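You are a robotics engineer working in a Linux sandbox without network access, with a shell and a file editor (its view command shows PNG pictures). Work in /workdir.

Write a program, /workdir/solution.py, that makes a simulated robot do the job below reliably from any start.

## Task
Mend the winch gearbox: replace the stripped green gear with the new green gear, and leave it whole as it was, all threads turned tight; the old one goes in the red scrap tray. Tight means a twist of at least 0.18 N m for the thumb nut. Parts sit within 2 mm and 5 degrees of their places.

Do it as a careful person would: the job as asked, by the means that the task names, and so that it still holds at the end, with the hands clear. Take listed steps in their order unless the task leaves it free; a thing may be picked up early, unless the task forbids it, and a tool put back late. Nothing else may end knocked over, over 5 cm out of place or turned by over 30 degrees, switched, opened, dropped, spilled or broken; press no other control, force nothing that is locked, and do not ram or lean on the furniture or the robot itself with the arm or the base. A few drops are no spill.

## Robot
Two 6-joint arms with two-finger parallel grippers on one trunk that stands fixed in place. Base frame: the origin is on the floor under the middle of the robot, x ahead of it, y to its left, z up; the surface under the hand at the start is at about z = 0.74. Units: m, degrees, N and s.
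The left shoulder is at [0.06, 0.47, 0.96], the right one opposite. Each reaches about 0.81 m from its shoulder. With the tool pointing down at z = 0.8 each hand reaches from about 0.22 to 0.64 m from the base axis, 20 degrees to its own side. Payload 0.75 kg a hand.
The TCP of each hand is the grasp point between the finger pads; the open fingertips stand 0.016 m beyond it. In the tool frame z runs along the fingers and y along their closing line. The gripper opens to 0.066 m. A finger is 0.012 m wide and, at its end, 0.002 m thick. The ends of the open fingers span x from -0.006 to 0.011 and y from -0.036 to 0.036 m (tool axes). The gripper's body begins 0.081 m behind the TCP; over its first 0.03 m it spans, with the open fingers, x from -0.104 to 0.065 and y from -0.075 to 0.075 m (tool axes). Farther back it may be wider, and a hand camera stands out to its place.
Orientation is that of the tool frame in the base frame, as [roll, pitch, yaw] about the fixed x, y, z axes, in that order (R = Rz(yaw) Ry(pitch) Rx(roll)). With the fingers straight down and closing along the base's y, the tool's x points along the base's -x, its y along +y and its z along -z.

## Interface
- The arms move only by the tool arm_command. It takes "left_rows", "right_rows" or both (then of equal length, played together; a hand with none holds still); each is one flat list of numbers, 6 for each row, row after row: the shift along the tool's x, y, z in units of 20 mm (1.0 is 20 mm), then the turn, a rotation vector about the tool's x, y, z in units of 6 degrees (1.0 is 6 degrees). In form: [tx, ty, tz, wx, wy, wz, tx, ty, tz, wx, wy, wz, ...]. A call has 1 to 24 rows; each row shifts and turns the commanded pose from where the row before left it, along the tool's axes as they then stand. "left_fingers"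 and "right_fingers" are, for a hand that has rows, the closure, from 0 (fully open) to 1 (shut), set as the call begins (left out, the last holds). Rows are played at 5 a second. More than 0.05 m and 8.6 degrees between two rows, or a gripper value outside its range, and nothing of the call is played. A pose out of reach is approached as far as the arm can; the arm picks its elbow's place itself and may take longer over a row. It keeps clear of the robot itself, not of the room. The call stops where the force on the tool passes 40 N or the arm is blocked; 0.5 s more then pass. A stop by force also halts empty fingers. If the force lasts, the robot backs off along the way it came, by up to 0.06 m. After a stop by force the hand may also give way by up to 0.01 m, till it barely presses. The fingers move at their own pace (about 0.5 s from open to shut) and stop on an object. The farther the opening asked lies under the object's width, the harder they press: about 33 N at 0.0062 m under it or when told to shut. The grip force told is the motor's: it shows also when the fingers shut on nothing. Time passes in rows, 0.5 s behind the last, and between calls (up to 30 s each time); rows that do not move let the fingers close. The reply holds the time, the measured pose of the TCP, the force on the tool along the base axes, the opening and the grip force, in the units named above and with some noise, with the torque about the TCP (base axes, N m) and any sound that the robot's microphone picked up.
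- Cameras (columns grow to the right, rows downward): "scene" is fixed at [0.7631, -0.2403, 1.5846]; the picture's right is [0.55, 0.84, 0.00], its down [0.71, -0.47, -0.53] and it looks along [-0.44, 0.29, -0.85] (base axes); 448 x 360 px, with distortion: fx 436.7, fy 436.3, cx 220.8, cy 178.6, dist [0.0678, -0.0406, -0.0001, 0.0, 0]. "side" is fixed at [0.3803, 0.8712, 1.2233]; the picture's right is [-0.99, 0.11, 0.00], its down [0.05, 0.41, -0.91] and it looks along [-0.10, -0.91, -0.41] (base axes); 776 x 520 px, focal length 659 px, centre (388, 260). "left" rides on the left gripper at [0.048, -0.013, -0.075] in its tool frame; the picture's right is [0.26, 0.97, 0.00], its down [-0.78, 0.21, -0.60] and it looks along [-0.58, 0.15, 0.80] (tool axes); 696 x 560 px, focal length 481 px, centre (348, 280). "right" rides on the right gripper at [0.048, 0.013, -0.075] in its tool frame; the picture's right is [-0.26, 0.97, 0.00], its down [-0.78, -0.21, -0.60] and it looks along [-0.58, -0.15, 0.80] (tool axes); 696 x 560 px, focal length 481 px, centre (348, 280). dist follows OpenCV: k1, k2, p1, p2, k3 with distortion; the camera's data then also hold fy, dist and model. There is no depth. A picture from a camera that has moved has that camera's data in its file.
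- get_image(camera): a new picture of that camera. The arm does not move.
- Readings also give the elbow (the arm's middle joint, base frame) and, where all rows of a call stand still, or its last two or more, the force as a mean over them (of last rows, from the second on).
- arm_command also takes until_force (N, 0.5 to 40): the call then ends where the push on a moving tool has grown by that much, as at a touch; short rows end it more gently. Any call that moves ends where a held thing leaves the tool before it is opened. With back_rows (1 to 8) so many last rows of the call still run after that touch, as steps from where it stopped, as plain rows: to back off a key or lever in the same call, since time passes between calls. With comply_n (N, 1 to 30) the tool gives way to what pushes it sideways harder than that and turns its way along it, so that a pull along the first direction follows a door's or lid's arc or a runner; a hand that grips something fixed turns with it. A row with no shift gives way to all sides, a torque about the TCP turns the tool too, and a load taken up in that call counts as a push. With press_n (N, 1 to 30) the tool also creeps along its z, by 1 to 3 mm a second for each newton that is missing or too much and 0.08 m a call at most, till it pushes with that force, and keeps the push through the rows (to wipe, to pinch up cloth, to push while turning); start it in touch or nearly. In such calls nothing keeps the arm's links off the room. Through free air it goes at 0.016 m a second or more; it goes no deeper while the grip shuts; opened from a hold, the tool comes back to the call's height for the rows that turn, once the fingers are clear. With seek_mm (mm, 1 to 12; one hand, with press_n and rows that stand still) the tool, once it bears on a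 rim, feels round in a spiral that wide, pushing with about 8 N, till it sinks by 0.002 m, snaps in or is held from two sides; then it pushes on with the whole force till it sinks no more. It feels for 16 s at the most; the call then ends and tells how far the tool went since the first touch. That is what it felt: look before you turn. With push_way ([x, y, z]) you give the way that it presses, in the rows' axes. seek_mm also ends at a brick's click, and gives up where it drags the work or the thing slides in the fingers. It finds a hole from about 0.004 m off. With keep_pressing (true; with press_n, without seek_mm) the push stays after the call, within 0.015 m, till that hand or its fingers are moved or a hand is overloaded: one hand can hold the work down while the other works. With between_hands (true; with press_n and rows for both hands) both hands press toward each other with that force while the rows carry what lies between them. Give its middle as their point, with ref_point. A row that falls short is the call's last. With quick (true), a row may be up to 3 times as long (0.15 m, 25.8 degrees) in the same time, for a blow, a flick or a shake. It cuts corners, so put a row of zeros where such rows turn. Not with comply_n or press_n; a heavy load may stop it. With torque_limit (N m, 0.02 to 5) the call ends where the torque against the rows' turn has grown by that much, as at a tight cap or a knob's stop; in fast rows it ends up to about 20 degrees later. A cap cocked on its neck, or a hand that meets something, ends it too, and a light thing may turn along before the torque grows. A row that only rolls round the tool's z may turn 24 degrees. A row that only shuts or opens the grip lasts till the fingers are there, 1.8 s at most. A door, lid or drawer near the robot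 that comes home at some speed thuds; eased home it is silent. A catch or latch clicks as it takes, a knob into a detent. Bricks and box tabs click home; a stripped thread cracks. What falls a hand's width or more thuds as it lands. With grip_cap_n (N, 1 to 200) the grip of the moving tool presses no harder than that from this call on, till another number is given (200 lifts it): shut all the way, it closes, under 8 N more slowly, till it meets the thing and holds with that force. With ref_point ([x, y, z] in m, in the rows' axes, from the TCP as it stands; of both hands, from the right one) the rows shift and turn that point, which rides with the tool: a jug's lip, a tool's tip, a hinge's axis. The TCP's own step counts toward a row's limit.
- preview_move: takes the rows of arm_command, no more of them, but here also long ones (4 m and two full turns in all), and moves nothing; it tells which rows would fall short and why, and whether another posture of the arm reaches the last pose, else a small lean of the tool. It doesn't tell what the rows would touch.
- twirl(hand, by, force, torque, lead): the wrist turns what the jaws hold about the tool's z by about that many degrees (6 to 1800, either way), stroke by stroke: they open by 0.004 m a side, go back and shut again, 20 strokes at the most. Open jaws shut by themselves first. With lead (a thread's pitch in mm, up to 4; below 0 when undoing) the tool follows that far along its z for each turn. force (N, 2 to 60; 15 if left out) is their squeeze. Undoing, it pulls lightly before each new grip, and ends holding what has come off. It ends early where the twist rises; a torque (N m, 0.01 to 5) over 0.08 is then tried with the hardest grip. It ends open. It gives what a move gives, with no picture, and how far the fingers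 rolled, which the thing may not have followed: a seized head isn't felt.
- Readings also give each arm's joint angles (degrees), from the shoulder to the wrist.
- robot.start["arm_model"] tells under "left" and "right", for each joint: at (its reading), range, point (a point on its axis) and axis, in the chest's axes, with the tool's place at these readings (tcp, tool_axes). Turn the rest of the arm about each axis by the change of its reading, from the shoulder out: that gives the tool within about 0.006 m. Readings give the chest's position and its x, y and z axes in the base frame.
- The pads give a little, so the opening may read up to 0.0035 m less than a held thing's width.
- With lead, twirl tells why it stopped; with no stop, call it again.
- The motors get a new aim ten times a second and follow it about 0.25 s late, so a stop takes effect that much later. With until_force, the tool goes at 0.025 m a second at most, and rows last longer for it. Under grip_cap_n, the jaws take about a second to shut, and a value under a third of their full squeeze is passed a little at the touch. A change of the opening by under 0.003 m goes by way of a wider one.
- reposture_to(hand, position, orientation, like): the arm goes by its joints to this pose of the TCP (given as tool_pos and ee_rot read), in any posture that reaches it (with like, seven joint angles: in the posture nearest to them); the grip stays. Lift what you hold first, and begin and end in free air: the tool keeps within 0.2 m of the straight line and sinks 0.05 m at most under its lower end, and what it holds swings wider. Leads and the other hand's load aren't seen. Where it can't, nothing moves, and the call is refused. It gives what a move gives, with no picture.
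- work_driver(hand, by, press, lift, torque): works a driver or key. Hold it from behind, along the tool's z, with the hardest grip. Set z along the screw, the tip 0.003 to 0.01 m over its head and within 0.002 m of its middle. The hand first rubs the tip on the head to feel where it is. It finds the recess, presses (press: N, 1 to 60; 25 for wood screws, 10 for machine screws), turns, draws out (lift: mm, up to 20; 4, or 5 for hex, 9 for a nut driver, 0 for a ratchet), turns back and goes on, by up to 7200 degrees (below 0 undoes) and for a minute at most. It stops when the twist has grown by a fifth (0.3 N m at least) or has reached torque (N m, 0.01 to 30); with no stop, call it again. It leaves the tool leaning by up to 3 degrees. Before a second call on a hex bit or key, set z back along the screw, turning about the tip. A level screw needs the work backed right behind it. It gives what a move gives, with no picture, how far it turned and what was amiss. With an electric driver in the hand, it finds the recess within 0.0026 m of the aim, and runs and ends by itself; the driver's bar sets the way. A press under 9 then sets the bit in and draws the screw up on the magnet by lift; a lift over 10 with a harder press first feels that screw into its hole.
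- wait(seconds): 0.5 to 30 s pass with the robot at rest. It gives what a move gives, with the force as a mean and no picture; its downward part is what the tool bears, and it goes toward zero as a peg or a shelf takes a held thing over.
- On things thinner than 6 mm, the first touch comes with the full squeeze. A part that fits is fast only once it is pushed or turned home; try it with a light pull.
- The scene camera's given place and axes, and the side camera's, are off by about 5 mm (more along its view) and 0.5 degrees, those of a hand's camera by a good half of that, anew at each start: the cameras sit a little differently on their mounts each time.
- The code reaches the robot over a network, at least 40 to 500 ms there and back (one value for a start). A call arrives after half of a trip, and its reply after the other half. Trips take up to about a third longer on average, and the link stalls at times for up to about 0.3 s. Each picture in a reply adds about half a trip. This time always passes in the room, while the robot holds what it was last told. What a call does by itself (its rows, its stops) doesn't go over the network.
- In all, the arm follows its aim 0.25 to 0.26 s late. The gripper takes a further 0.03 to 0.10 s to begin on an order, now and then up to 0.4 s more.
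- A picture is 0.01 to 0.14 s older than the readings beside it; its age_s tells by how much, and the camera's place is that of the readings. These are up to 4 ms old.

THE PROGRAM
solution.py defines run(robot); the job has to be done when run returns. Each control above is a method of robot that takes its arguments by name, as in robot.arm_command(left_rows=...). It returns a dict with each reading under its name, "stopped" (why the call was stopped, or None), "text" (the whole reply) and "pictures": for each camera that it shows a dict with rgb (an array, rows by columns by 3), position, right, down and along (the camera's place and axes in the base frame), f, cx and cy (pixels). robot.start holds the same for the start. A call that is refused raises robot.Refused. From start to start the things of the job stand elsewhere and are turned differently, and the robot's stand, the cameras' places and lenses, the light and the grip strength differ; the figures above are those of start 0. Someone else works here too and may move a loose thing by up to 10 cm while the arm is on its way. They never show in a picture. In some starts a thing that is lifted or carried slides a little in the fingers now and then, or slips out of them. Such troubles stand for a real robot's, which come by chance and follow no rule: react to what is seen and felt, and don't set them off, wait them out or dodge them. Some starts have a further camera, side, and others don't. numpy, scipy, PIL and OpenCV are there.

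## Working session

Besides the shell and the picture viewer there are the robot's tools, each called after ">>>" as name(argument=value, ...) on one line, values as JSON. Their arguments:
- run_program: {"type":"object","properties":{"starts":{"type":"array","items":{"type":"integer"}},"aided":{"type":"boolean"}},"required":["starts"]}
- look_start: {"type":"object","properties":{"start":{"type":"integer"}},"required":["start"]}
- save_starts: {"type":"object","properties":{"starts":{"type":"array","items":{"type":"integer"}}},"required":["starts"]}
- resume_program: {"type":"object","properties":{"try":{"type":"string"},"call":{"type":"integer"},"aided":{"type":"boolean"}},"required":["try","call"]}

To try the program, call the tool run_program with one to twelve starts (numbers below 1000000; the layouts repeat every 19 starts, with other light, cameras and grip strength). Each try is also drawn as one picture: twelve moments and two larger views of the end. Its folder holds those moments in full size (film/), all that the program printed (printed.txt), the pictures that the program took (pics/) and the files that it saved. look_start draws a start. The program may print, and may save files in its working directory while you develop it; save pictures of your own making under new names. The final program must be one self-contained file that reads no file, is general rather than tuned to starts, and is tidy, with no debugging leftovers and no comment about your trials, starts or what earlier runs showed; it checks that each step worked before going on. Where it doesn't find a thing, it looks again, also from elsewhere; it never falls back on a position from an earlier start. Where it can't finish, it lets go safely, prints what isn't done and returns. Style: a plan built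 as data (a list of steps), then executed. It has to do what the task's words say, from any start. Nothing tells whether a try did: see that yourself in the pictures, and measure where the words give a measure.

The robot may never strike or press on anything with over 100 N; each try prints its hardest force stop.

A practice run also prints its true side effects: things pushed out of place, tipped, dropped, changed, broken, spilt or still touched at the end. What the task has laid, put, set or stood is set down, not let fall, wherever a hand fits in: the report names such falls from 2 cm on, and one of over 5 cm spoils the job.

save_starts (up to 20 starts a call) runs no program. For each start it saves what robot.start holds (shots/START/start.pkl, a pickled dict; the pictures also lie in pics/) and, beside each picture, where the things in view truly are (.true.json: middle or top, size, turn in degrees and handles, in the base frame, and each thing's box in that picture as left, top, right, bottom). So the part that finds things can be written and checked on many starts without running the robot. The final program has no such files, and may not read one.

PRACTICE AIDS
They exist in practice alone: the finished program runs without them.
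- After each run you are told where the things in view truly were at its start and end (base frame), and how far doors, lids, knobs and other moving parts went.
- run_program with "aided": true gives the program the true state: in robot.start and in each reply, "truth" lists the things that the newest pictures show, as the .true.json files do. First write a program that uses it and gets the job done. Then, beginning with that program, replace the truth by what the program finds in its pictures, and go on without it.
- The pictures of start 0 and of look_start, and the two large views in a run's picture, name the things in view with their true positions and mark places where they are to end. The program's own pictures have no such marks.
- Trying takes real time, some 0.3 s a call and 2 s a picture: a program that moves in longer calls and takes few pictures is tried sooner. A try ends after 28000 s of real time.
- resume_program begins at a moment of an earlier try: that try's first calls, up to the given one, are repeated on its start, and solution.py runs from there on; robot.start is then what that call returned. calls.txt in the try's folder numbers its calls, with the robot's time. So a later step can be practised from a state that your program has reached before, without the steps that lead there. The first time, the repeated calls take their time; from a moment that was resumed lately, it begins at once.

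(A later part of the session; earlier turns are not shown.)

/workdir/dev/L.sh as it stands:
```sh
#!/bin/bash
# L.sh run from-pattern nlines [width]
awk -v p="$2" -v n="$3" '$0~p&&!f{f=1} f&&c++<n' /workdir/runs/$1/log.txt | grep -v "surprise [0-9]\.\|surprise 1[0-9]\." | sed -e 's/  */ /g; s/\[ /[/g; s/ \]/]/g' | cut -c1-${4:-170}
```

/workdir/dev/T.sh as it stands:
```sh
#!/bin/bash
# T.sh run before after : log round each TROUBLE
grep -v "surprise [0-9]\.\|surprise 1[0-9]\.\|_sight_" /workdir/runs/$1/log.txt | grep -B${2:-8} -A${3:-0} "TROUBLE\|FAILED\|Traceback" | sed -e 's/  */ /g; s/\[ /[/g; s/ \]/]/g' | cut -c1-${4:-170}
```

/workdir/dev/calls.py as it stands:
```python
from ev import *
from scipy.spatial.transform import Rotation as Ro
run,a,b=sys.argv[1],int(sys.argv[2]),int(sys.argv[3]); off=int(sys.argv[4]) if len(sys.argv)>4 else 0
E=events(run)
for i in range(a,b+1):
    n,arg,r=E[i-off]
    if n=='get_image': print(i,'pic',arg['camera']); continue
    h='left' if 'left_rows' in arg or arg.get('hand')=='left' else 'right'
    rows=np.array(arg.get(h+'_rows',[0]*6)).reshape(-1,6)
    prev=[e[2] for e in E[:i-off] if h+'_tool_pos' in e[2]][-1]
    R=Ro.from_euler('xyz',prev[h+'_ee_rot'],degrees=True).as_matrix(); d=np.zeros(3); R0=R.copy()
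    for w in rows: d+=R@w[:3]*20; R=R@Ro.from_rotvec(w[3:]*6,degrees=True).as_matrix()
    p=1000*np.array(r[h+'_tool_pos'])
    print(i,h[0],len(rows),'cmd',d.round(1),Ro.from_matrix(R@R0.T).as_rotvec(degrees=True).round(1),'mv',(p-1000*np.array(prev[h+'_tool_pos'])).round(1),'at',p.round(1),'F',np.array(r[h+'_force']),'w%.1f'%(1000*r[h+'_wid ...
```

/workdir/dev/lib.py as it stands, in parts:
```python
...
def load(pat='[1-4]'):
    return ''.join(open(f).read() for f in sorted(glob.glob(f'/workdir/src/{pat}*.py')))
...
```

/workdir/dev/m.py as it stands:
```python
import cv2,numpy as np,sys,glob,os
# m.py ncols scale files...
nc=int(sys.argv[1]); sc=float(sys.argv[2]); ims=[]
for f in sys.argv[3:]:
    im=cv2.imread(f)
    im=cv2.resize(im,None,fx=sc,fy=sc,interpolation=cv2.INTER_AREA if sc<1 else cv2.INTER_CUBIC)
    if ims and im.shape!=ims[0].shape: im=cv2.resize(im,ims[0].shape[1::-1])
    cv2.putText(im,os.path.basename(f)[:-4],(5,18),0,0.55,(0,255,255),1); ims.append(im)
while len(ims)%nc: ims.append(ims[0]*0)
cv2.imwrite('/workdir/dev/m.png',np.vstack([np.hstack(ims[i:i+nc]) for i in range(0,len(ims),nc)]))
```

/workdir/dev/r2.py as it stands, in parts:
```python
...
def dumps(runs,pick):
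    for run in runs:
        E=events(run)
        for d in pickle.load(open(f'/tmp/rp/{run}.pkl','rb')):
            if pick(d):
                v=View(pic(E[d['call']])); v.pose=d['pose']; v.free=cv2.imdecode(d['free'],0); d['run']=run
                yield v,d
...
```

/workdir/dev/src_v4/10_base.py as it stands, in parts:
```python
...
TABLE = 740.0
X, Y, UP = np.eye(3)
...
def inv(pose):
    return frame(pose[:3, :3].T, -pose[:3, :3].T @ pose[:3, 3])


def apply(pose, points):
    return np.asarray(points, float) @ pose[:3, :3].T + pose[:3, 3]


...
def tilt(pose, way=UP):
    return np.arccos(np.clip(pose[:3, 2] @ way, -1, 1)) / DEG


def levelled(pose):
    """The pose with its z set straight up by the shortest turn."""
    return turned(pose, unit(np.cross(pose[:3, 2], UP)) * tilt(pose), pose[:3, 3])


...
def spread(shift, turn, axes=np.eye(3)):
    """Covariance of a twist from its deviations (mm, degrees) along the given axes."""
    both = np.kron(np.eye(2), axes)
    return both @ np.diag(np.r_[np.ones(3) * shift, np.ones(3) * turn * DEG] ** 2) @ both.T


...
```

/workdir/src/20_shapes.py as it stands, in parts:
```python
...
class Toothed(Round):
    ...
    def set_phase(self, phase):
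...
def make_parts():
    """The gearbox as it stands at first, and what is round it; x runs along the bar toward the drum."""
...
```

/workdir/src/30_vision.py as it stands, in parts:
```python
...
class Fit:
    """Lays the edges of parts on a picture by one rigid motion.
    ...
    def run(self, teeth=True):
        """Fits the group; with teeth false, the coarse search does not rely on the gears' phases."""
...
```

View /workdir/dev/m.png

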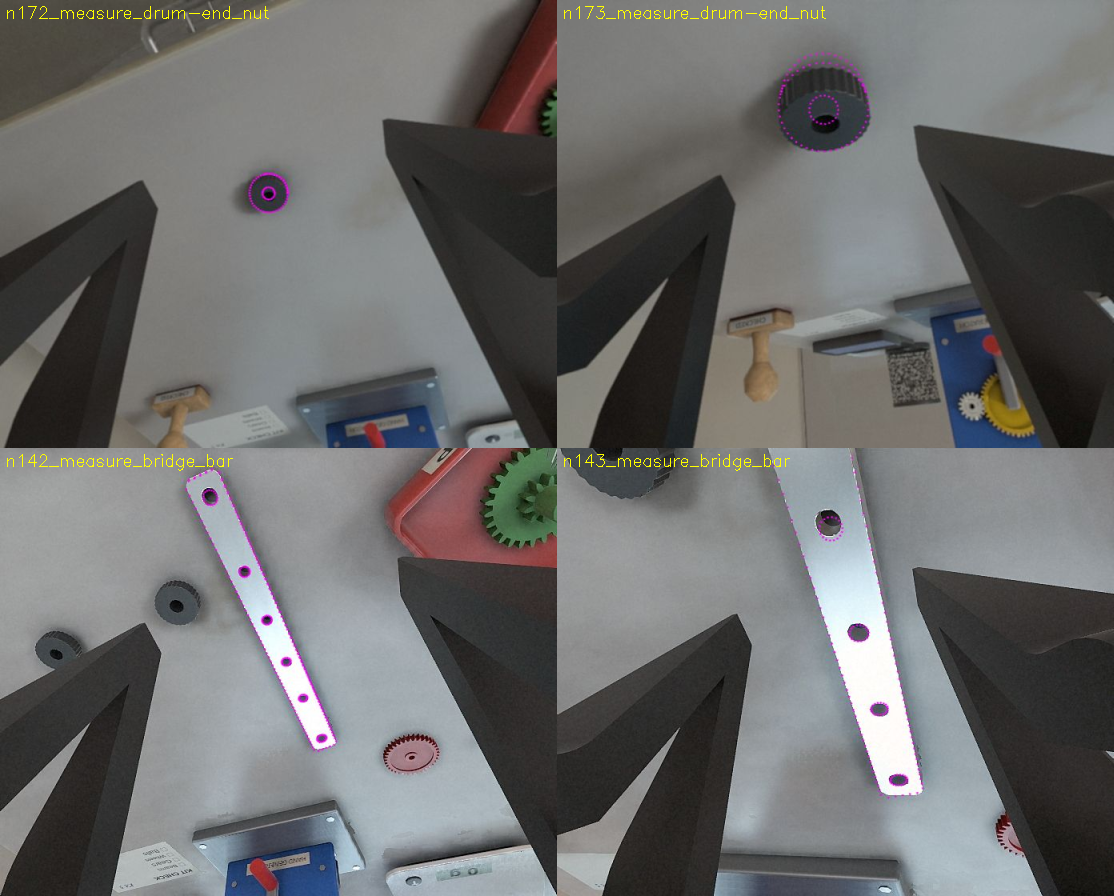

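```bash
cd /workdir && sleep 200; cat /tmp/rp1.txt /tmp/rp2.txt; dev/T.sh 028_start13 6 0 | head -60; dev/T.sh 028_start28 7 0 210
```

```text
screw on the drum-end nut: the drum-end nut is no longer where it was
screw on the drum-end nut: the drum-end nut is no longer where it was
screw on the drum-end nut: the drum-end nut is no longer where it was
screw on the drum-end nut: the drum-end nut is no longer where it was
screw on the drum-end nut: the drum-end nut is no longer where it was
screw on the drum-end nut: the drum-end nut is no longer where it was
screw on the drum-end nut: the drum-end nut is no longer where it was
screw on the drum-end nut: the drum-end nut is no longer where it was
028_start6 459 462 119
fit the new gear: the new gear is no longer where it was
fit the bridge bar: the right hand was stopped
fit the bridge bar: the right hand was stopped
fit the bridge bar: the right hand was stopped
fit the bridge bar: the fingers do not get round the bridge bar
fit the bridge bar: the right hand was stopped
fit the bridge bar: the right hand was stopped
fit the bridge bar: the right hand was stopped
fit the bridge bar: the right hand was stopped
028_start8 458 460 107
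fit the bridge bar: the fingers do not get round the bridge bar
fit the bridge bar: the fingers do not get round the bridge bar
fit the bridge bar: the fingers do not get round the bridge bar
fit the bridge bar: the fingers do not get round the bridge bar
fit the bridge bar: the fingers do not get round the bridge bar
fit the bridge bar: the fingers do not get round the bridge bar
fit the bridge bar: the fingers do not get round the bridge bar
fit the bridge bar: the fingers do not get round the bridge bar
028_start10 608 610 128
find the new gear: the new gear is not to be seen
fit the bridge bar: the bridge bar is not in the fingers
screw on the drum-end nut: the drum-end nut does not catch its thread
028_start13 550 551 138
find the new gear: the new gear is not to be seen
screw on the motor-end nut: the motor-end nut does not catch its thread
screw on the drum-end nut: the right hand was stopped
028_start28 561 562 146
fit the drum gear: the drum gear is no longer where it was
screw on the motor-end nut: the motor-end nut does not catch its thread
028_start16 491 492 116
fit the bridge bar: the bridge bar is not in the fingers
028_start17 489 490 112
028_start5 479 480 109
n040_measure_new_gear call 63 score 0.14 n 308 [-0.83 -1.83 -9.94] [1.79 -1.31 -0.91]
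n041_measure_new_gear call 63 score 0.13 n 304 [0.23 0.11 -0.27] [0.06 -0.03 0.32]
n042_measure_new_gear call 63 score 0.12 n 252 [2.07 -0.47 -1.02] [-2.64 -2.42 -1.49]
n043_measure_new_gear call 63 score 0.12 n 251 [-0. -0.02 -0.1] [-0.1 -0.22 -0.38]
n044_measure_new_gear call 69 score 0.16 n 224 [-6.17 -3.27 -2.41] [-16.14 -12.44 2.95]
n045_measure_new_gear call 69 score 0.16 n 218 [-0.1 -0.16 0.19] [-0.66 -0.57 -1.11]
TROUBLE find the new gear the new gear is not to be seen | call 72
--
relay inf None
take bridge bar left lean 0 roll 27 [370.28 486.59 738.63] tilt 0
n156_measure_bridge_bar call 340 score 0.63 n 200 [-0.53 0.62 1.75] [0.81 0.73 0.26]
 shut 19.2 F [1.4 0.5 1.7]
 call 345 arm_command {} -> stopped in row 11 (left hand): the held thing left the tool; the commanded pose is now the measured one ['clock: 579.8', 'stopped in row 11 (l
 lifted 34.2 F [2. -0.3 -0.7]
TROUBLE fit the bridge bar the bridge bar is not in the fingers | call 346
--
 turned -310 rise 6.02 T [-0.07 -0.05 0.04] roll T -0.04 F [-4.1 -9.5 9.]
 lifted 11.2 F [3.5 4.7 -5.2]
n204_box_rise_right call 479 score 0.61 n 140 [-1.47 -1.76 -0.37] [0.36 -0. 0.46]
n205_measure_drum-end_nut call 479 score 0.10 n 72 [1.29 -3.16 0.87] [0.29 0.51 -0.1]
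n206_measure_drum-end_nut call 479 score 0.48 n 68 [8.2 -4.26 1.63] [0.42 -2.3 -0.03]
 in hand [0.34 -0.1 18.75] [0.87 -0.41 -57.29] open 26.5 rel [-2.56 7.63 18.93] tilt [1.71 -1.2] yaw -0.4
TROUBLE screw on the drum-end nut the drum-end nut does not catch its thread | call 479
n037_measure_new_gear call 55 score 0.14 n 309 [-0.09 -0.07 -0.01] [0.43 0.41 -0.4]
n038_measure_new_gear call 58 score 0.16 n 313 [2.26 -1.53 -3.12] [-4.24 2.64 -0.37]
n039_measure_new_gear call 58 score 0.18 n 318 [1.47 4.09 -0.96] [-4.09 0.74 1.5]
n040_measure_new_gear call 61 score 0.00 n 0 [0. 0. 0.] [0. 0. 0.]
n041_measure_new_gear call 61 score 0.00 n 0 [0. 0. 0.] [0. 0. 0.]
n042_measure_new_gear call 64 score 0.13 n 336 [-9.97 -3.55 -11.02] [-7.33 -19.17 -1.09]
n043_measure_new_gear call 64 score 0.13 n 337 [0.13 -0.18 0.13] [-0.36 -1.26 -0.3]
TROUBLE find the new gear the new gear is not to be seen | call 73
--
 aimed True rel [-0.09 0.32 8.85] tilt [0.53 -0.38] yaw 141.0
 touched rel [-0.91 0.13 4.55] tilt [0.68 -0.19] yaw 141.0 F [-2.3 -2.2 6.1]
 turned -310 rise 6.02 T [0.09 0.07 0.02] roll T -0.02 F [0.1 0.3 4.]
 lifted 11.0 F [1. 0.6 -6.5]
n186_box_rise_right call 404 score 0.48 n 662 [-0.09 0.4 0.19] [0. 0.05 0.18]
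n187_measure_motor-end_nut call 404 score 0.35 n 69 [0.76 0.35 -1.38] [0.37 -0.19 0.]
 in hand [0.43 -0.34 22.94] [-0.27 -0.73 -57.29] open 26.4 rel [-0.37 0.32 15.6] tilt [0.24 -0.05] yaw 0.3
TROUBLE screw on the motor-end nut the motor-end nut does not catch its thread | call 404
--
 truth gearbox 378 -156 786 y-99 t0; green g 375 -174 800 y65 t0; blue dr 369 -210 804 y-106 t0; bridge 378 -156 822 y-99 t0; thumb n 394 -57 832 y-47 t0; thumb n 335 -552 747 y69 t0; strippe 406 -370 761 y-131
CHECKPOINT 472 step 11 screw on the drum-end nut clock 811 cpu 55
n206_measure_drum-end_nut call 475 score 0.53 n 94 [2.29 -2.53 -12.4] [-0.41 0.23 0.05]
n207_measure_drum-end_nut call 475 score 0.53 n 94 [0.29 -0.19 -0.53] [-0.05 -0.02 0.]
take drum-end nut right lean 0 roll 31 [343.98 -555.11 728.24] tilt 1
n208_measure_drum-end_nut call 477 score 0.30 n 89 [-2.28 4.56 4.78] [1.32 -6.12 0.01]
 call 481 arm_command {} -> stopped in row 3 (right hand): the force on the tool passed its limit at 40 N (the readings are from after the stop); the commanded pose is now the measured one ['clock: 828.3', 'sto
TROUBLE screw on the drum-end nut the right hand was stopped | call 481
```

```bash
cd /workdir && dev/L.sh 028_start13 "step 1 " 40 110 | grep -n "" | sed -n '1,8p;24,34p'; dev/L.sh 028_start28 "step 1 " 26 110| grep -n "" | sed -n '1,6p;18,26p'; ls runs/028_start13/n02*gear* runs/028_start28/n03*gear* | head -3
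```

```text
1:CHECKPOINT 38 step 1 find the new gear clock 65 cpu 7
2:n026_measure_new_gear call 42 score 0.28 n 316 [-0.28 6.59 5.66] [-12.05 1.92 -1.37]
3:n027_measure_new_gear call 42 score 0.28 n 315 [-0.04 0.01 0.11] [-0.21 -0.03 0.49]
4:n028_measure_new_gear call 45 score 0.26 n 313 [0.86 6.17 4.25] [-12.46 3.14 -3.53]
5:n029_measure_new_gear call 45 score 0.26 n 313 [-0.12 0.02 0.14] [-0.2 0.19 0.12]
6:n030_measure_new_gear call 47 score 0.13 n 317 [-4.23 0.25 -7.08] [6.46 2.27 1.9]
7:n031_measure_new_gear call 47 score 0.13 n 317 [0.1 0.11 -0.22] [0.26 -0. 0.23]
8:n032_measure_new_gear call 49 score 0.00 n 0 [0. -0. -0.] [0. 0. 0.]
24:n047_measure_new_gear call 78 score 0.28 n 316 [-0.15 -0.01 0.21] [-0.3 0.03 0.09]
25:n048_measure_new_gear call 81 score 0.36 n 311 [3.12 3.64 0.73] [-18.78 4.76 2.6]
26:n049_measure_new_gear call 81 score 0.37 n 312 [0.03 0. -0.03] [-0.1 -0.01 -0.12]
27: truth gearbox 368 26 786 y-131 t0; green g 342 312 765 y92 t19; blue dr 332 -15 804 y-131 t0; bridge 368 26 8
28:CHECKPOINT 81 step 2 unscrew the drum-end nut clock 126 cpu 10
29:n050_sight_right call 85 score 0.53 n 228 [-0.35 -0.1 -0.07] [0.19 -0.16 -0.02]
30:n051_sight_right call 89 score 0.57 n 153 [-0.53 -0.16 0.] [0.11 -0.09 -0.06]
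31:n052_measure_drum-end_nut call 89 score 0.47 n 91 [-0.07 0.14 0.01] [-0.02 -0.05 0.]
32: rise 0.00 seen +0.01 miss [0.93 0.39 0.73]
33: shut 26.5 F [-0.2 -1.5 2.4]
34: turned 310 rise 1.08 T [0.35 -0.14 0.] roll T -0.00 F [-1.1 -2.8 4.9]
1:CHECKPOINT 39 step 1 find the new gear clock 69 cpu 7
2:n026_measure_new_gear call 43 score 0.17 n 330 [5.64 5.83 -3.7] [-3.9 -4.41 0.84]
3:n027_measure_new_gear call 43 score 0.17 n 333 [0.27 -0.12 0.15] [-0.64 -1.35 0.72]
4:n028_measure_new_gear call 46 score 0.16 n 323 [4. 6.5 -2.1] [-2.56 -0.64 0.41]
5:n029_measure_new_gear call 46 score 0.16 n 318 [0.02 -0.13 -0.03] [-0.35 0.12 0.31]
6:n030_measure_new_gear call 49 score 0.00 n 0 [0. 0. 0.] [0. 0. 0.]
18:n042_measure_new_gear call 64 score 0.13 n 336 [-9.97 -3.55 -11.02] [-7.33 -19.17 -1.09]
19:n043_measure_new_gear call 64 score 0.13 n 337 [0.13 -0.18 0.13] [-0.36 -1.26 -0.3]
20:TROUBLE find the new gear the new gear is not to be seen | call 73
21:n044_measure_new_gear call 79 score 0.18 n 328 [4.98 5.83 -2.57] [-3.94 -4.17 0.09]
22:n045_measure_new_gear call 79 score 0.18 n 331 [0.03 -0.07 -0.08] [-0.42 0.01 1.32]
23:n046_measure_new_gear call 82 score 0.17 n 327 [4.45 6.22 -1.53] [-4.32 -4.77 1.23]
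24:n047_measure_new_gear call 82 score 0.17 n 328 [0.05 -0.02 -0.07] [-0.08 -0.08 0.25]
25:n048_measure_new_gear call 85 score 0.00 n 0 [0. -0. 0.] [0. 0. 0.]
26:n049_measure_new_gear call 85 score 0.00 n 0 [0. -0. -0.] [0. 0. -0.]
runs/028_start13/n026_measure_new_gear.jpg
runs/028_start13/n027_measure_new_gear.jpg
runs/028_start13/n028_measure_new_gear.jpg
```

```bash
cd /workdir && grep -m2 "truth" runs/028_start28/log.txt | cut -c1-90; grep "measure_new_gear" runs/028_start28/log.txt | sed -n '25,40p' | cut -c1-100; python3 dev/m.py 2 0.8 runs/028_start13/n027*.jpg runs/028_start13/n049*.jpg runs/028_start28/n027*.jpg runs/028_start28/n029*.jpg; for r in runs/02[678]_*; do grep -m1 truth $r/log.txt | cut -d';' -f2 | tr '\n' ' '; done
```

```text
    truth gearbox 379 -157 786 y-101 t0; green g 385 178 764 y-152 t17; blue dr 369 -210 8
    truth gearbox 379 -157 786 y-101 t0; green g 385 178 764 y-152 t17; blue dr 369 -210 8
n050_measure_new_gear call 88 score 0.18 n 326 [-0.81  8.2   1.5 ] [-4.76  2.68  0.25]
n051_measure_new_gear call 88 score 0.18 n 327 [-0.01  0.01  0.04] [0.06 0.03 0.43]
n052_measure_new_gear call 91 score 0.00 n 0 [0. 0. 0.] [0. 0. 0.]
n053_measure_new_gear call 91 score 0.00 n 0 [0. 0. 0.] [-0. -0. -0.]
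n054_measure_new_gear call 91 score 0.15 n 295 [ 2.15 -1.08  1.26] [-8.79  2.52 -0.39]
n055_measure_new_gear call 91 score 0.15 n 295 [ 0.11 -0.12 -0.04] [-0.57  0.13 -0.1 ]
n056_measure_new_gear call 94 score 0.18 n 325 [ 1.23 -0.62 -1.39] [-9.48  0.26 -3.64]
n057_measure_new_gear call 94 score 0.39 n 334 [2.35 1.66 0.45] [-6.26 -1.75  1.03]
n132_measure_new_gear call 297 score 0.40 n 332 [-1.87  1.43  4.27] [-1.97 -0.48  0.91]
n133_measure_new_gear call 297 score 0.40 n 332 [-0.33  0.15  0.53] [0.05 0.03 0.21]
n134_measure_new_gear call 300 score 0.48 n 227 [-0.66 -1.59  4.01] [-0.72  0.09 -0.17]
n135_measure_new_gear call 306 score 0.34 n 274 [ 0.18  0.24 -0.39] [0.52 0.91 0.75]
n137_measure_new_gear call 309 score 0.34 n 274 [ 0.25 -0.38 -0.11] [-0.44  0.54  0.17]
n139_measure_new_gear call 311 score 0.33 n 275 [-0.04  0.02 -0.02] [ 0.12 -0.    0.3 ]
n141_measure_new_gear call 318 score 0.30 n 276 [-0.26  0.16  0.13] [0.3  0.01 0.31]
n143_measure_new_gear call 321 score 0.34 n 229 [ 0.9 -0.7 -0.8] [ 0.38  0.87 -0.58]
 green g 413 346 764 y-134 t16  green g 364 163 770 y-46 t10  green g 352 88 769 y-83 t10  green g 461 157 765 y129 t19  green g 431 130 757 y-106 t0  green g 385 178 764 y-152 t17  green g 489 107 763 y-36 t13  green g 364 163 770 y-46 t10  green g 352 88 769 y-83 t10  green g 330 238 769 y3 t10  green g 494 272 770 y3 t10  green g 461 157 765 y129 t19  green g 366 369 770 y-13 t7  green g 341 271 767 y122 t0  green g 342 312 765 y92 t19  green g 273 233 770 y-105 t7  green g 402 372 757 y31 t0  green g 503 242 770 y89 t7  green g 368 190 757 y-47 t0  green g 431 130 757 y-106 t0  green g 385 178 764 y-152 t17  green g 352 279 767 y-117 t0  green g 443 155 757 y9 t0  green g 377 172 770 y-94 t9 
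```

View /workdir/dev/m.png

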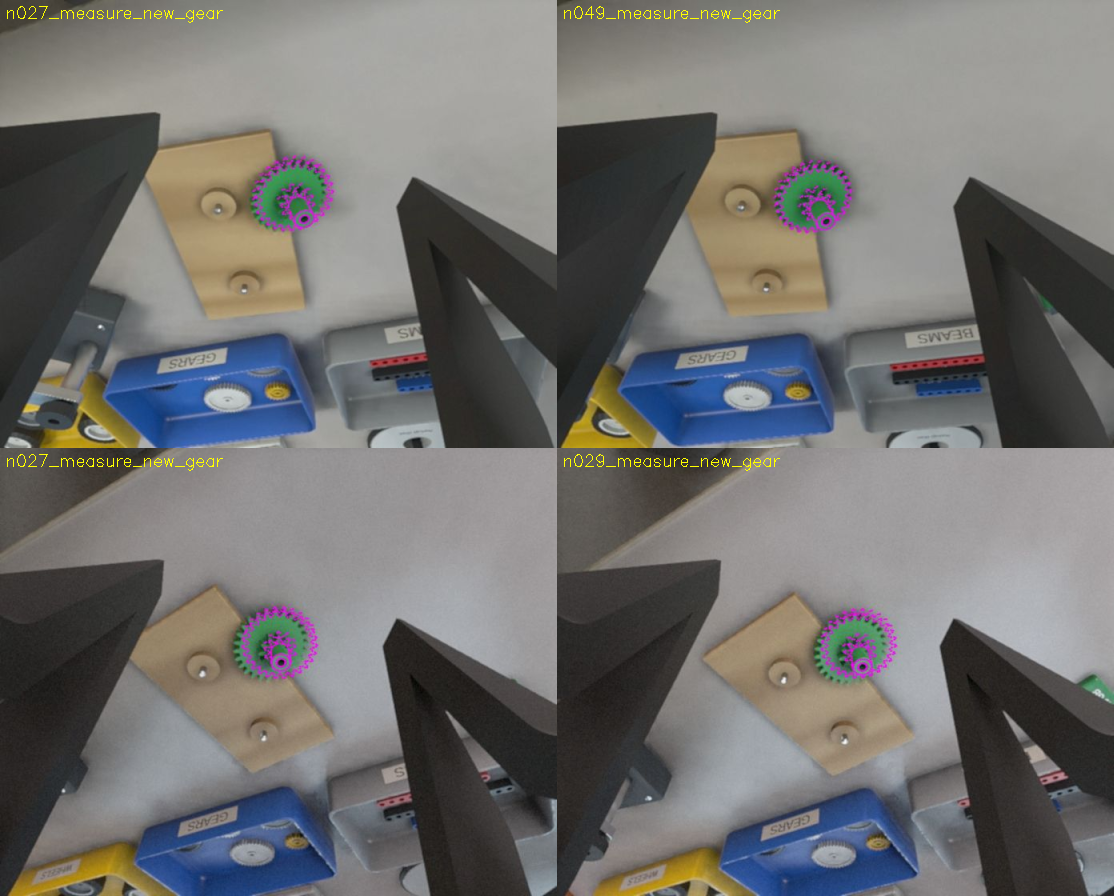

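```bash
cd /workdir && dev/T.sh 028_start17 6 8; dev/T.sh 028_start13 0 7 | sed -n '9,18p'; dev/T.sh 028_start16 5 1;  dev/T.sh 028_start8 5 4 | head -11; grep -l "left the tool" runs/*/log.txt; cd dev; python3 calls.py 028_start13 343 346 | cut -c1-200
```

```text
relay inf None
take bridge bar right lean 0 roll -68 [336.21 -582.58 740.7] tilt 1
n134_measure_bridge_bar call 297 score 0.73 n 204 [1.45 -0.64 -0.28] [-0.17 -0.08 -0.15]
 shut 19.2 F [-4.9 0.8 2.9]
 call 301 arm_command {} -> stopped in row 10 (right hand): the held thing left the tool; the commanded pose is now the measured one ['clock: 551.6', 'stopped in row 10 (
 lifted 26.8 F [-1.6 1.2 3.4]
TROUBLE fit the bridge bar the bridge bar is not in the fingers | call 302
n135_measure_bridge_bar call 308 score 0.68 n 292 [-0.85 0.26 0.41] [0.33 0.1 -0.09]
n136_measure_bridge_bar call 308 score 0.68 n 292 [-0.01 0. 0.01] [0.01 0.01 0.01]
choice bridge bar right cost 3.8
relay inf None
take bridge bar right lean 0 roll -68 [334.84 -581.58 740.43] tilt 0
n137_measure_bridge_bar call 310 score 0.73 n 204 [1.51 -0.55 0.21] [-0.02 0.24 -0.12]
 shut 19.2 F [-0.8 1.6 3.9]
 lifted 33.3 F [0.4 0.4 -10.1]
--
TROUBLE fit the bridge bar the bridge bar is not in the fingers | call 346
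n157_measure_bridge_bar call 352 score 0.56 n 311 [-2.79 1.4 -1.06] [-0.77 -0.37 0.8]
n158_measure_bridge_bar call 352 score 0.56 n 311 [-0.01 0. 0.01] [-0.15 -0.08 0.]
choice bridge bar left cost 8.2
relay inf None
take bridge bar left lean 0 roll 27 [367.47 488.53 738.95] tilt 1
n159_measure_bridge_bar call 354 score 0.63 n 203 [-0.58 -0.2 1.29] [1.25 1.02 0.07]
 shut 19.2 F [-6.5 0.1 3.2]
--
n118_measure_drum_gear call 264 score 0.53 n 288 [-0.03 0.01 0.05] [0.01 0. -0.1]
choice drum gear right cost 1.1
relay inf None
take drum gear right lean 0 roll 0 [355.21 -471.22 741.78] tilt 2
n119_measure_drum_gear call 266 score 0.04 n 301 [0.36 0.07 0.41] [-0.24 -0.18 -0.01]
TROUBLE fit the drum gear the drum gear is no longer where it was | call 266
n120_measure_drum_gear call 270 score 0.05 n 295 [-7.05 18.74 -4.54] [-0.76 -1.52 -1.4]
--
 turned -310 rise 6.02 T [0.14 0.33 0.06] roll T -0.06 F [-2.5 -0.6 6.5]
 lifted 9.4 F [0.4 0.6 -6.1]
n160_box_rise_left call 345 score 0.49 n 370 [-0.07 -0.09 -0.05] [0.38 0.51 0.07]
n161_measure_motor-end_nut call 345 score 0.39 n 66 [-4.12 -6.72 1.62] [-0.26 -2.21 -0.02]
 in hand [1.62 -0.26 17.53] [1.34 1.23 -57.27] open 26.3 rel [5.64 0.26 17.12] tilt [1.47 -1.67] yaw 0.2
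TROUBLE screw on the motor-end nut the motor-end nut does not catch its thread | call 345
n163_measure_motor-end_nut call 352 score 0.45 n 66 [-0.27 0.3 -0.45] [-2.31 -0.92 -0.01]
n109_measure_new_gear call 264 score 0.43 n 315 [0.09 -0.06 -0.15] [0.03 -0.01 0.01]
choice new gear right cost 3.8
relay inf None
take new gear right lean 6 roll 3 [390.97 38.07 733.75] tilt 1
n110_measure_new_gear call 267 score 0.27 n 323 [-2.73 2.72 4.39] [-0.45 -3.42 -0.19]
TROUBLE fit the new gear the new gear is no longer where it was | call 267
n111_measure_new_gear call 272 score 0.44 n 317 [-0.31 0.72 0.65] [0.18 -0.25 0.14]
n112_measure_new_gear call 272 score 0.44 n 316 [0. -0. -0.01] [-0.01 -0.02 0.07]
choice new gear right cost 3.7
relay inf None
--
runs/023_start4/log.txt
runs/023_start7/log.txt
runs/027_start3/log.txt
runs/028_start13/log.txt
runs/028_start17/log.txt
343 l 2 cmd [-1.5  0.7  0.2] [ 0.3  0.5 -0. ] mv [-1.1  1.7 -1. ] at [370.6 487.5 756.7] F [-1.9 -0.7  1.9] w35.9 J  t575.9  
344 l 1 cmd [0. 0. 0.] [0. 0. 0.] mv [-0.1  0.   0. ] at [370.5 487.5 756.7] F [1.4 0.5 1.7] w19.2 J  t576.9  
345 l 11 cmd [ 5.2  0.6 40.8] [ 0.2 -1.2  0.1] mv [ 0.4  0.7 34.3] at [370.9 488.2 791. ] F [ 2.  -0.3 -0.7] w0.0 J  t579.8  stopped in row 11 (left hand): the held thing left the tool;
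346 pic left
```

```bash
cd /workdir && for r in runs/02[78]_*; do awk -v r=${r#runs/} '/aimed/{a=$0} /touched/{t=$0; n=NR} /turned -/&&NR==n+1{u=1} /lifted/&&u{l=$2; u=0; w=NR} w&&NR==w+2{print r, ($0~/released/?"ok ":"BAD"), a, t, "lift", l; w=0}' $r/log.txt; done | sed -e 's/  */ /g; s/\[ /[/g; s/ \]/]/g; s/aimed True rel//; s/yaw [-0-9.]*//g; s/touched rel/|/; s/tilt \[[^]]*\]//' | cut -c1-130
```

```text
027_start1 ok  [-0.54 0.36 12.39]   | [0.23 -0.18 6.96] tilt [-0.46 -0.28]  F [10. 9.8 12.3] lift 4.0
027_start1 ok  [-0.24 -0.41 11.]   | [-0.58 -0.68 4.87] tilt [0.2 0.77]  F [1.5 0.7 7.5] lift 0.6
027_start12 ok  [-0.34 -0.34 9.71]   | [-0.91 0.15 6.47] tilt [0.74 -1.08]  F [4.1 4.6 8.5] lift 3.1
027_start12 ok  [0.05 0.67 11.34]   | [0.2 0.87 5.81] tilt [-0.39 1.12]  F [2.3 0.4 11.7] lift 2.9
027_start15 ok  [-0.56 -0.46 10.43]   | [-1.26 -0.87 6.01] tilt [-0.32 -0.15]  F [7.6 -12.8 10.1] lift -0.4
027_start15 ok  [0.11 -0.02 11.27]   | [0.36 -0.35 5.93] tilt [0.37 0.41]  F [-1.4 -2.3 9.4] lift 2.4
027_start2 ok  [-0.6 -0.32 9.63]   | [0.79 -0.17 5.13] tilt [1.3 -0.22]  F [0.2 -1.5 8.6] lift 1.6
027_start2 ok  [0.2 0.5 12.61]   | [-0.65 0.06 5.98] tilt [0.33 -0.93]  F [5.9 8. 10.8] lift 2.3
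027_start3 ok  [-0.2 -0.03 9.62]   | [-0.24 -0.55 7.5] tilt [-0.29 -0.56]  F [-5.7 4.9 8.4] lift 1.5
027_start3 ok  [0.76 0.01 11.07]   | [-0.25 0.54 8.57] tilt [-0.27 -0.89]  F [2.6 3. 12.2] lift 4.0
027_start4 BAD  [0.09 0.75 12.58]   | [-0.41 1.35 6.8] tilt [0.37 -1.37]  F [1.4 -4.4 8.1] lift 8.4
027_start4 BAD  [-0.32 -0.17 8.93]   | [0.31 0.33 6.4] tilt [-0.2 -0.54]  F [6.9 -9.9 11.] lift 2.9
027_start4 ok  [0.55 -0.44 11.81]   | [0.05 -0.81 7.38] tilt [-0.51 1.49]  F [-4.3 -2.3 10.3] lift 1.6
028_start11 ok  [0.27 0.36 8.88]   | [0.05 0.68 7.4] tilt [0.57 -0.03]  F [7.7 -9. 13.] lift 5.3
028_start11 ok  [0.25 0.02 11.73]   | [-0.47 0.27 7.42] tilt [-0.21 -0.52]  F [1.5 2.1 13.2] lift 3.2
028_start13 ok  [0.04 -0.09 11.66]   | [-0. 0.66 5.4] tilt [-0.44 -0.01]  F [1.6 -1.7 4.5] lift 2.1
028_start13 BAD  [-0.36 -0.47 13.17]   | [-2.15 -0.5 7.42] tilt [0.94 -0.17]  F [0.6 2.8 11.2] lift 11.2
028_start13 ok  [-0.42 0.52 9.18]   | [-0.49 -0.31 7.03] tilt [0.78 0.64]  F [0.8 1.3 10.7] lift 2.6
028_start14 ok  [-0.43 0. 10.65]   | [-0.46 0.39 6.12] tilt [-0.58 -0.61]  F [0.5 -0.7 9.7] lift 2.2
028_start14 ok  [-0.66 0.2 9.94]   | [-0.46 0.54 4.75] tilt [-1.09 -0.17]  F [2.5 4.3 9.] lift 1.2
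028_start16 BAD  [0.36 0.61 11.18]   | [-0.08 1.02 4.47] tilt [0.11 -0.18]  F [1.5 0.3 6.9] lift 9.4
028_start16 ok  [-0.38 -0.47 8.53]   | [-0.44 -0.25 7.56] tilt [-0.68 0.08]  F [-3.7 4.3 10.7] lift 3.4
028_start16 ok  [-0.34 0.28 13.09]   | [-0.49 -0.6 7.11] tilt [-0.4 -0.33]  F [0. 0.4 12.3] lift 2.7
028_start17 ok  [-0.09 0.28 10.66]   | [0.46 0.62 6.92] tilt [0.44 -0.82]  F [-5.8 7.4 11.4] lift 3.8
028_start17 ok  [-0.57 0.35 12.23]   | [-0.59 0.37 7.3] tilt [0.46 -1.06]  F [1.1 2.8 12.] lift 2.7
028_start18 ok  [-0.4 0.05 11.34]   | [-0.37 0.26 3.99] tilt [-0.18 0.29]  F [1.5 -1.2 5.3] lift 1.5
028_start18 ok  [0.65 -0.42 9.66]   | [-0.37 -0.2 6.31] tilt [-0.05 -0.63]  F [3.8 3.5 10.4] lift 4.9
028_start26 ok  [0.15 -0.13 9.5]   | [-0.33 -0.36 3.98] tilt [0.45 -0.18]  F [1.3 -2. 4.3] lift 2.4
028_start26 ok  [-0.09 -0.48 10.29]   | [-0.53 0.05 4.72] tilt [0.38 -0.25]  F [1.2 1.2 7.8] lift 1.6
028_start28 BAD  [-0.09 0.32 8.85]   | [-0.91 0.13 4.55] tilt [0.68 -0.19]  F [-2.3 -2.2 6.1] lift 11.0
028_start28 ok  [-0.16 0.39 8.82]   | [0.34 -1.36 3.38] tilt [0.16 -1.01]  F [-6.5 -6.8 8.6] lift 5.5
028_start28 ok  [-0.2 0.66 11.26]   | [-0.54 0.01 6.85] tilt [-0.94 0.44]  F [-0.5 -0.6 12.9] lift 2.6
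028_start5 ok  [0.15 -0.36 11.87]   | [0.02 -0.17 5.33] tilt [0.15 0.35]  F [-0.1 -0.5 9.4] lift 1.7
028_start5 ok  [0.19 -0.28 10.14]   | [-0.92 -1.31 3.64] tilt [0.38 -0.21]  F [-4.6 -5.5 5.8] lift 2.7
028_start6 ok  [0.31 -0.51 10.06]   | [-0.39 0.36 7.] tilt [-0.09 -0.24]  F [-1. 2. 10.7] lift 2.9
```

```bash
cd /workdir && cat runs/02[78]_*/log.txt | sed -e 's/\[ */[ /g; s/\]/ ]/g' | awk '/lifted/{l=$2} /box_rise/{printf "%.1f\n", l-$11}' | sort -n | awk '{c[int($1+100)-100]++} END {for (k=-5;k<60;k++) if (c[k]) printf "%d:%d ", k, c[k]}'; echo; cat > dev/r8.py <<'EOF'
from r2 import *
exec(load('[1-5]'))
parts=make_parts()
def fit1(v,d,part,guess,shift,turn):
    pose=inv(v.pose)@guess
    others=[(parts[n],inv(v.pose)@p) for n,p in d['others'].items()]
    f=Fit(v,[(part,pose)],others,apply(pose,UP*part.height/2),spread(shift,turn,pose[:3,:3])).run(teeth=False)
    return v.pose@f.motion@pose,f.score
for v,d in dumps([f'028_start{s}' for s in (5,6,8,10,13,16,17,28)],lambda d:d['state']=='loose' and d['shift'] in (3,8) and d['score']>0.22 and d['name'] not in('scrap tray','new gear')):
    part=parts[d['name']]
    for s,ph in zip([s for s in part.solids if s.teeth],d['phases'][d['name']]): s.set_phase(ph)
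    g=levelled(d['found']); eye=v.pose[:3,3]; g[:3,3]=eye+(g[:3,3]-eye)*(TABLE-eye[2])/(g[2,3]-eye[2])
    p,s=fit1(v,d,part,g,(3,3,1.5),(0.5,0.5,2))
    if abs(s-d['score'])>0.025 or tilt(d['found'])>5 or abs(d['found'][2,3]-740)>4: print(d['run'][9:],d['call'],d['name'],d['shift'],'free %.2f z%.1f t%.0f'%(d['score'],d['found'][2,3]-740,tilt(d['found'])),'flat %.2f z%.1f t%.0f'%(s,p[2,3]-740,tilt(p)))
EOF
cd dev; python3 r8.py | awk '!seen[$1 $3 $4 $5]++'
```

```text
-1:8 0:20 1:3 7:3 8:8 9:24 10:34 11:16 12:6 13:1 14:1 17:1 29:2 30:4 31:7 32:4 35:1 45:2 46:4 47:5 48:4 49:2 50:1 54:2 55:3 56:4 57:4 58:4 59:1 
5 276 drum gear 8 free 0.50 z-0.0 t2 flat 0.48 z0.1 t0
5 303 bridge bar 8 free 0.73 z-3.5 t5 flat 0.64 z-1.7 t0
5 305 bridge bar 3 free 0.74 z-3.3 t5 flat 0.63 z-0.5 t0
5 334 motor-end nut 8 free 0.53 z-4.5 t4 flat 0.53 z-0.3 t0
6 267 drum gear 8 free 0.40 z2.4 t3 flat 0.38 z0.6 t0
6 298 bridge bar 3 free 0.71 z-1.2 t5 flat 0.63 z0.7 t0
6 407 drum-end nut 8 free 0.56 z-2.3 t27 flat 0.49 z-0.9 t0
6 410 drum-end nut 3 free 0.25 z-2.4 t29 flat 0.49 z-0.5 t0
8 322 bridge bar 8 free 0.75 z-0.4 t8 flat 0.70 z2.5 t0
8 324 bridge bar 3 free 0.65 z-1.0 t10 flat 0.68 z2.3 t1
10 254 stripped gear 8 free 0.52 z-6.5 t2 flat 0.46 z-1.8 t0
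10 330 bridge bar 8 free 0.60 z-1.9 t7 flat 0.53 z0.3 t0
10 332 bridge bar 3 free 0.58 z-2.6 t8 flat 0.65 z0.6 t0
13 379 motor-end nut 8 free 0.57 z-6.1 t4 flat 0.53 z-0.7 t0
28 356 bridge bar 8 free 0.67 z-2.1 t5 flat 0.58 z-0.6 t0
28 382 motor-end nut 8 free 0.52 z-9.6 t2 flat 0.47 z-0.0 t0
28 475 drum-end nut 8 free 0.53 z-11.2 t1 flat 0.45 z-0.4 t0
28 477 drum-end nut 3 free 0.30 z-7.0 t6 flat 0.46 z-0.8 t0
```

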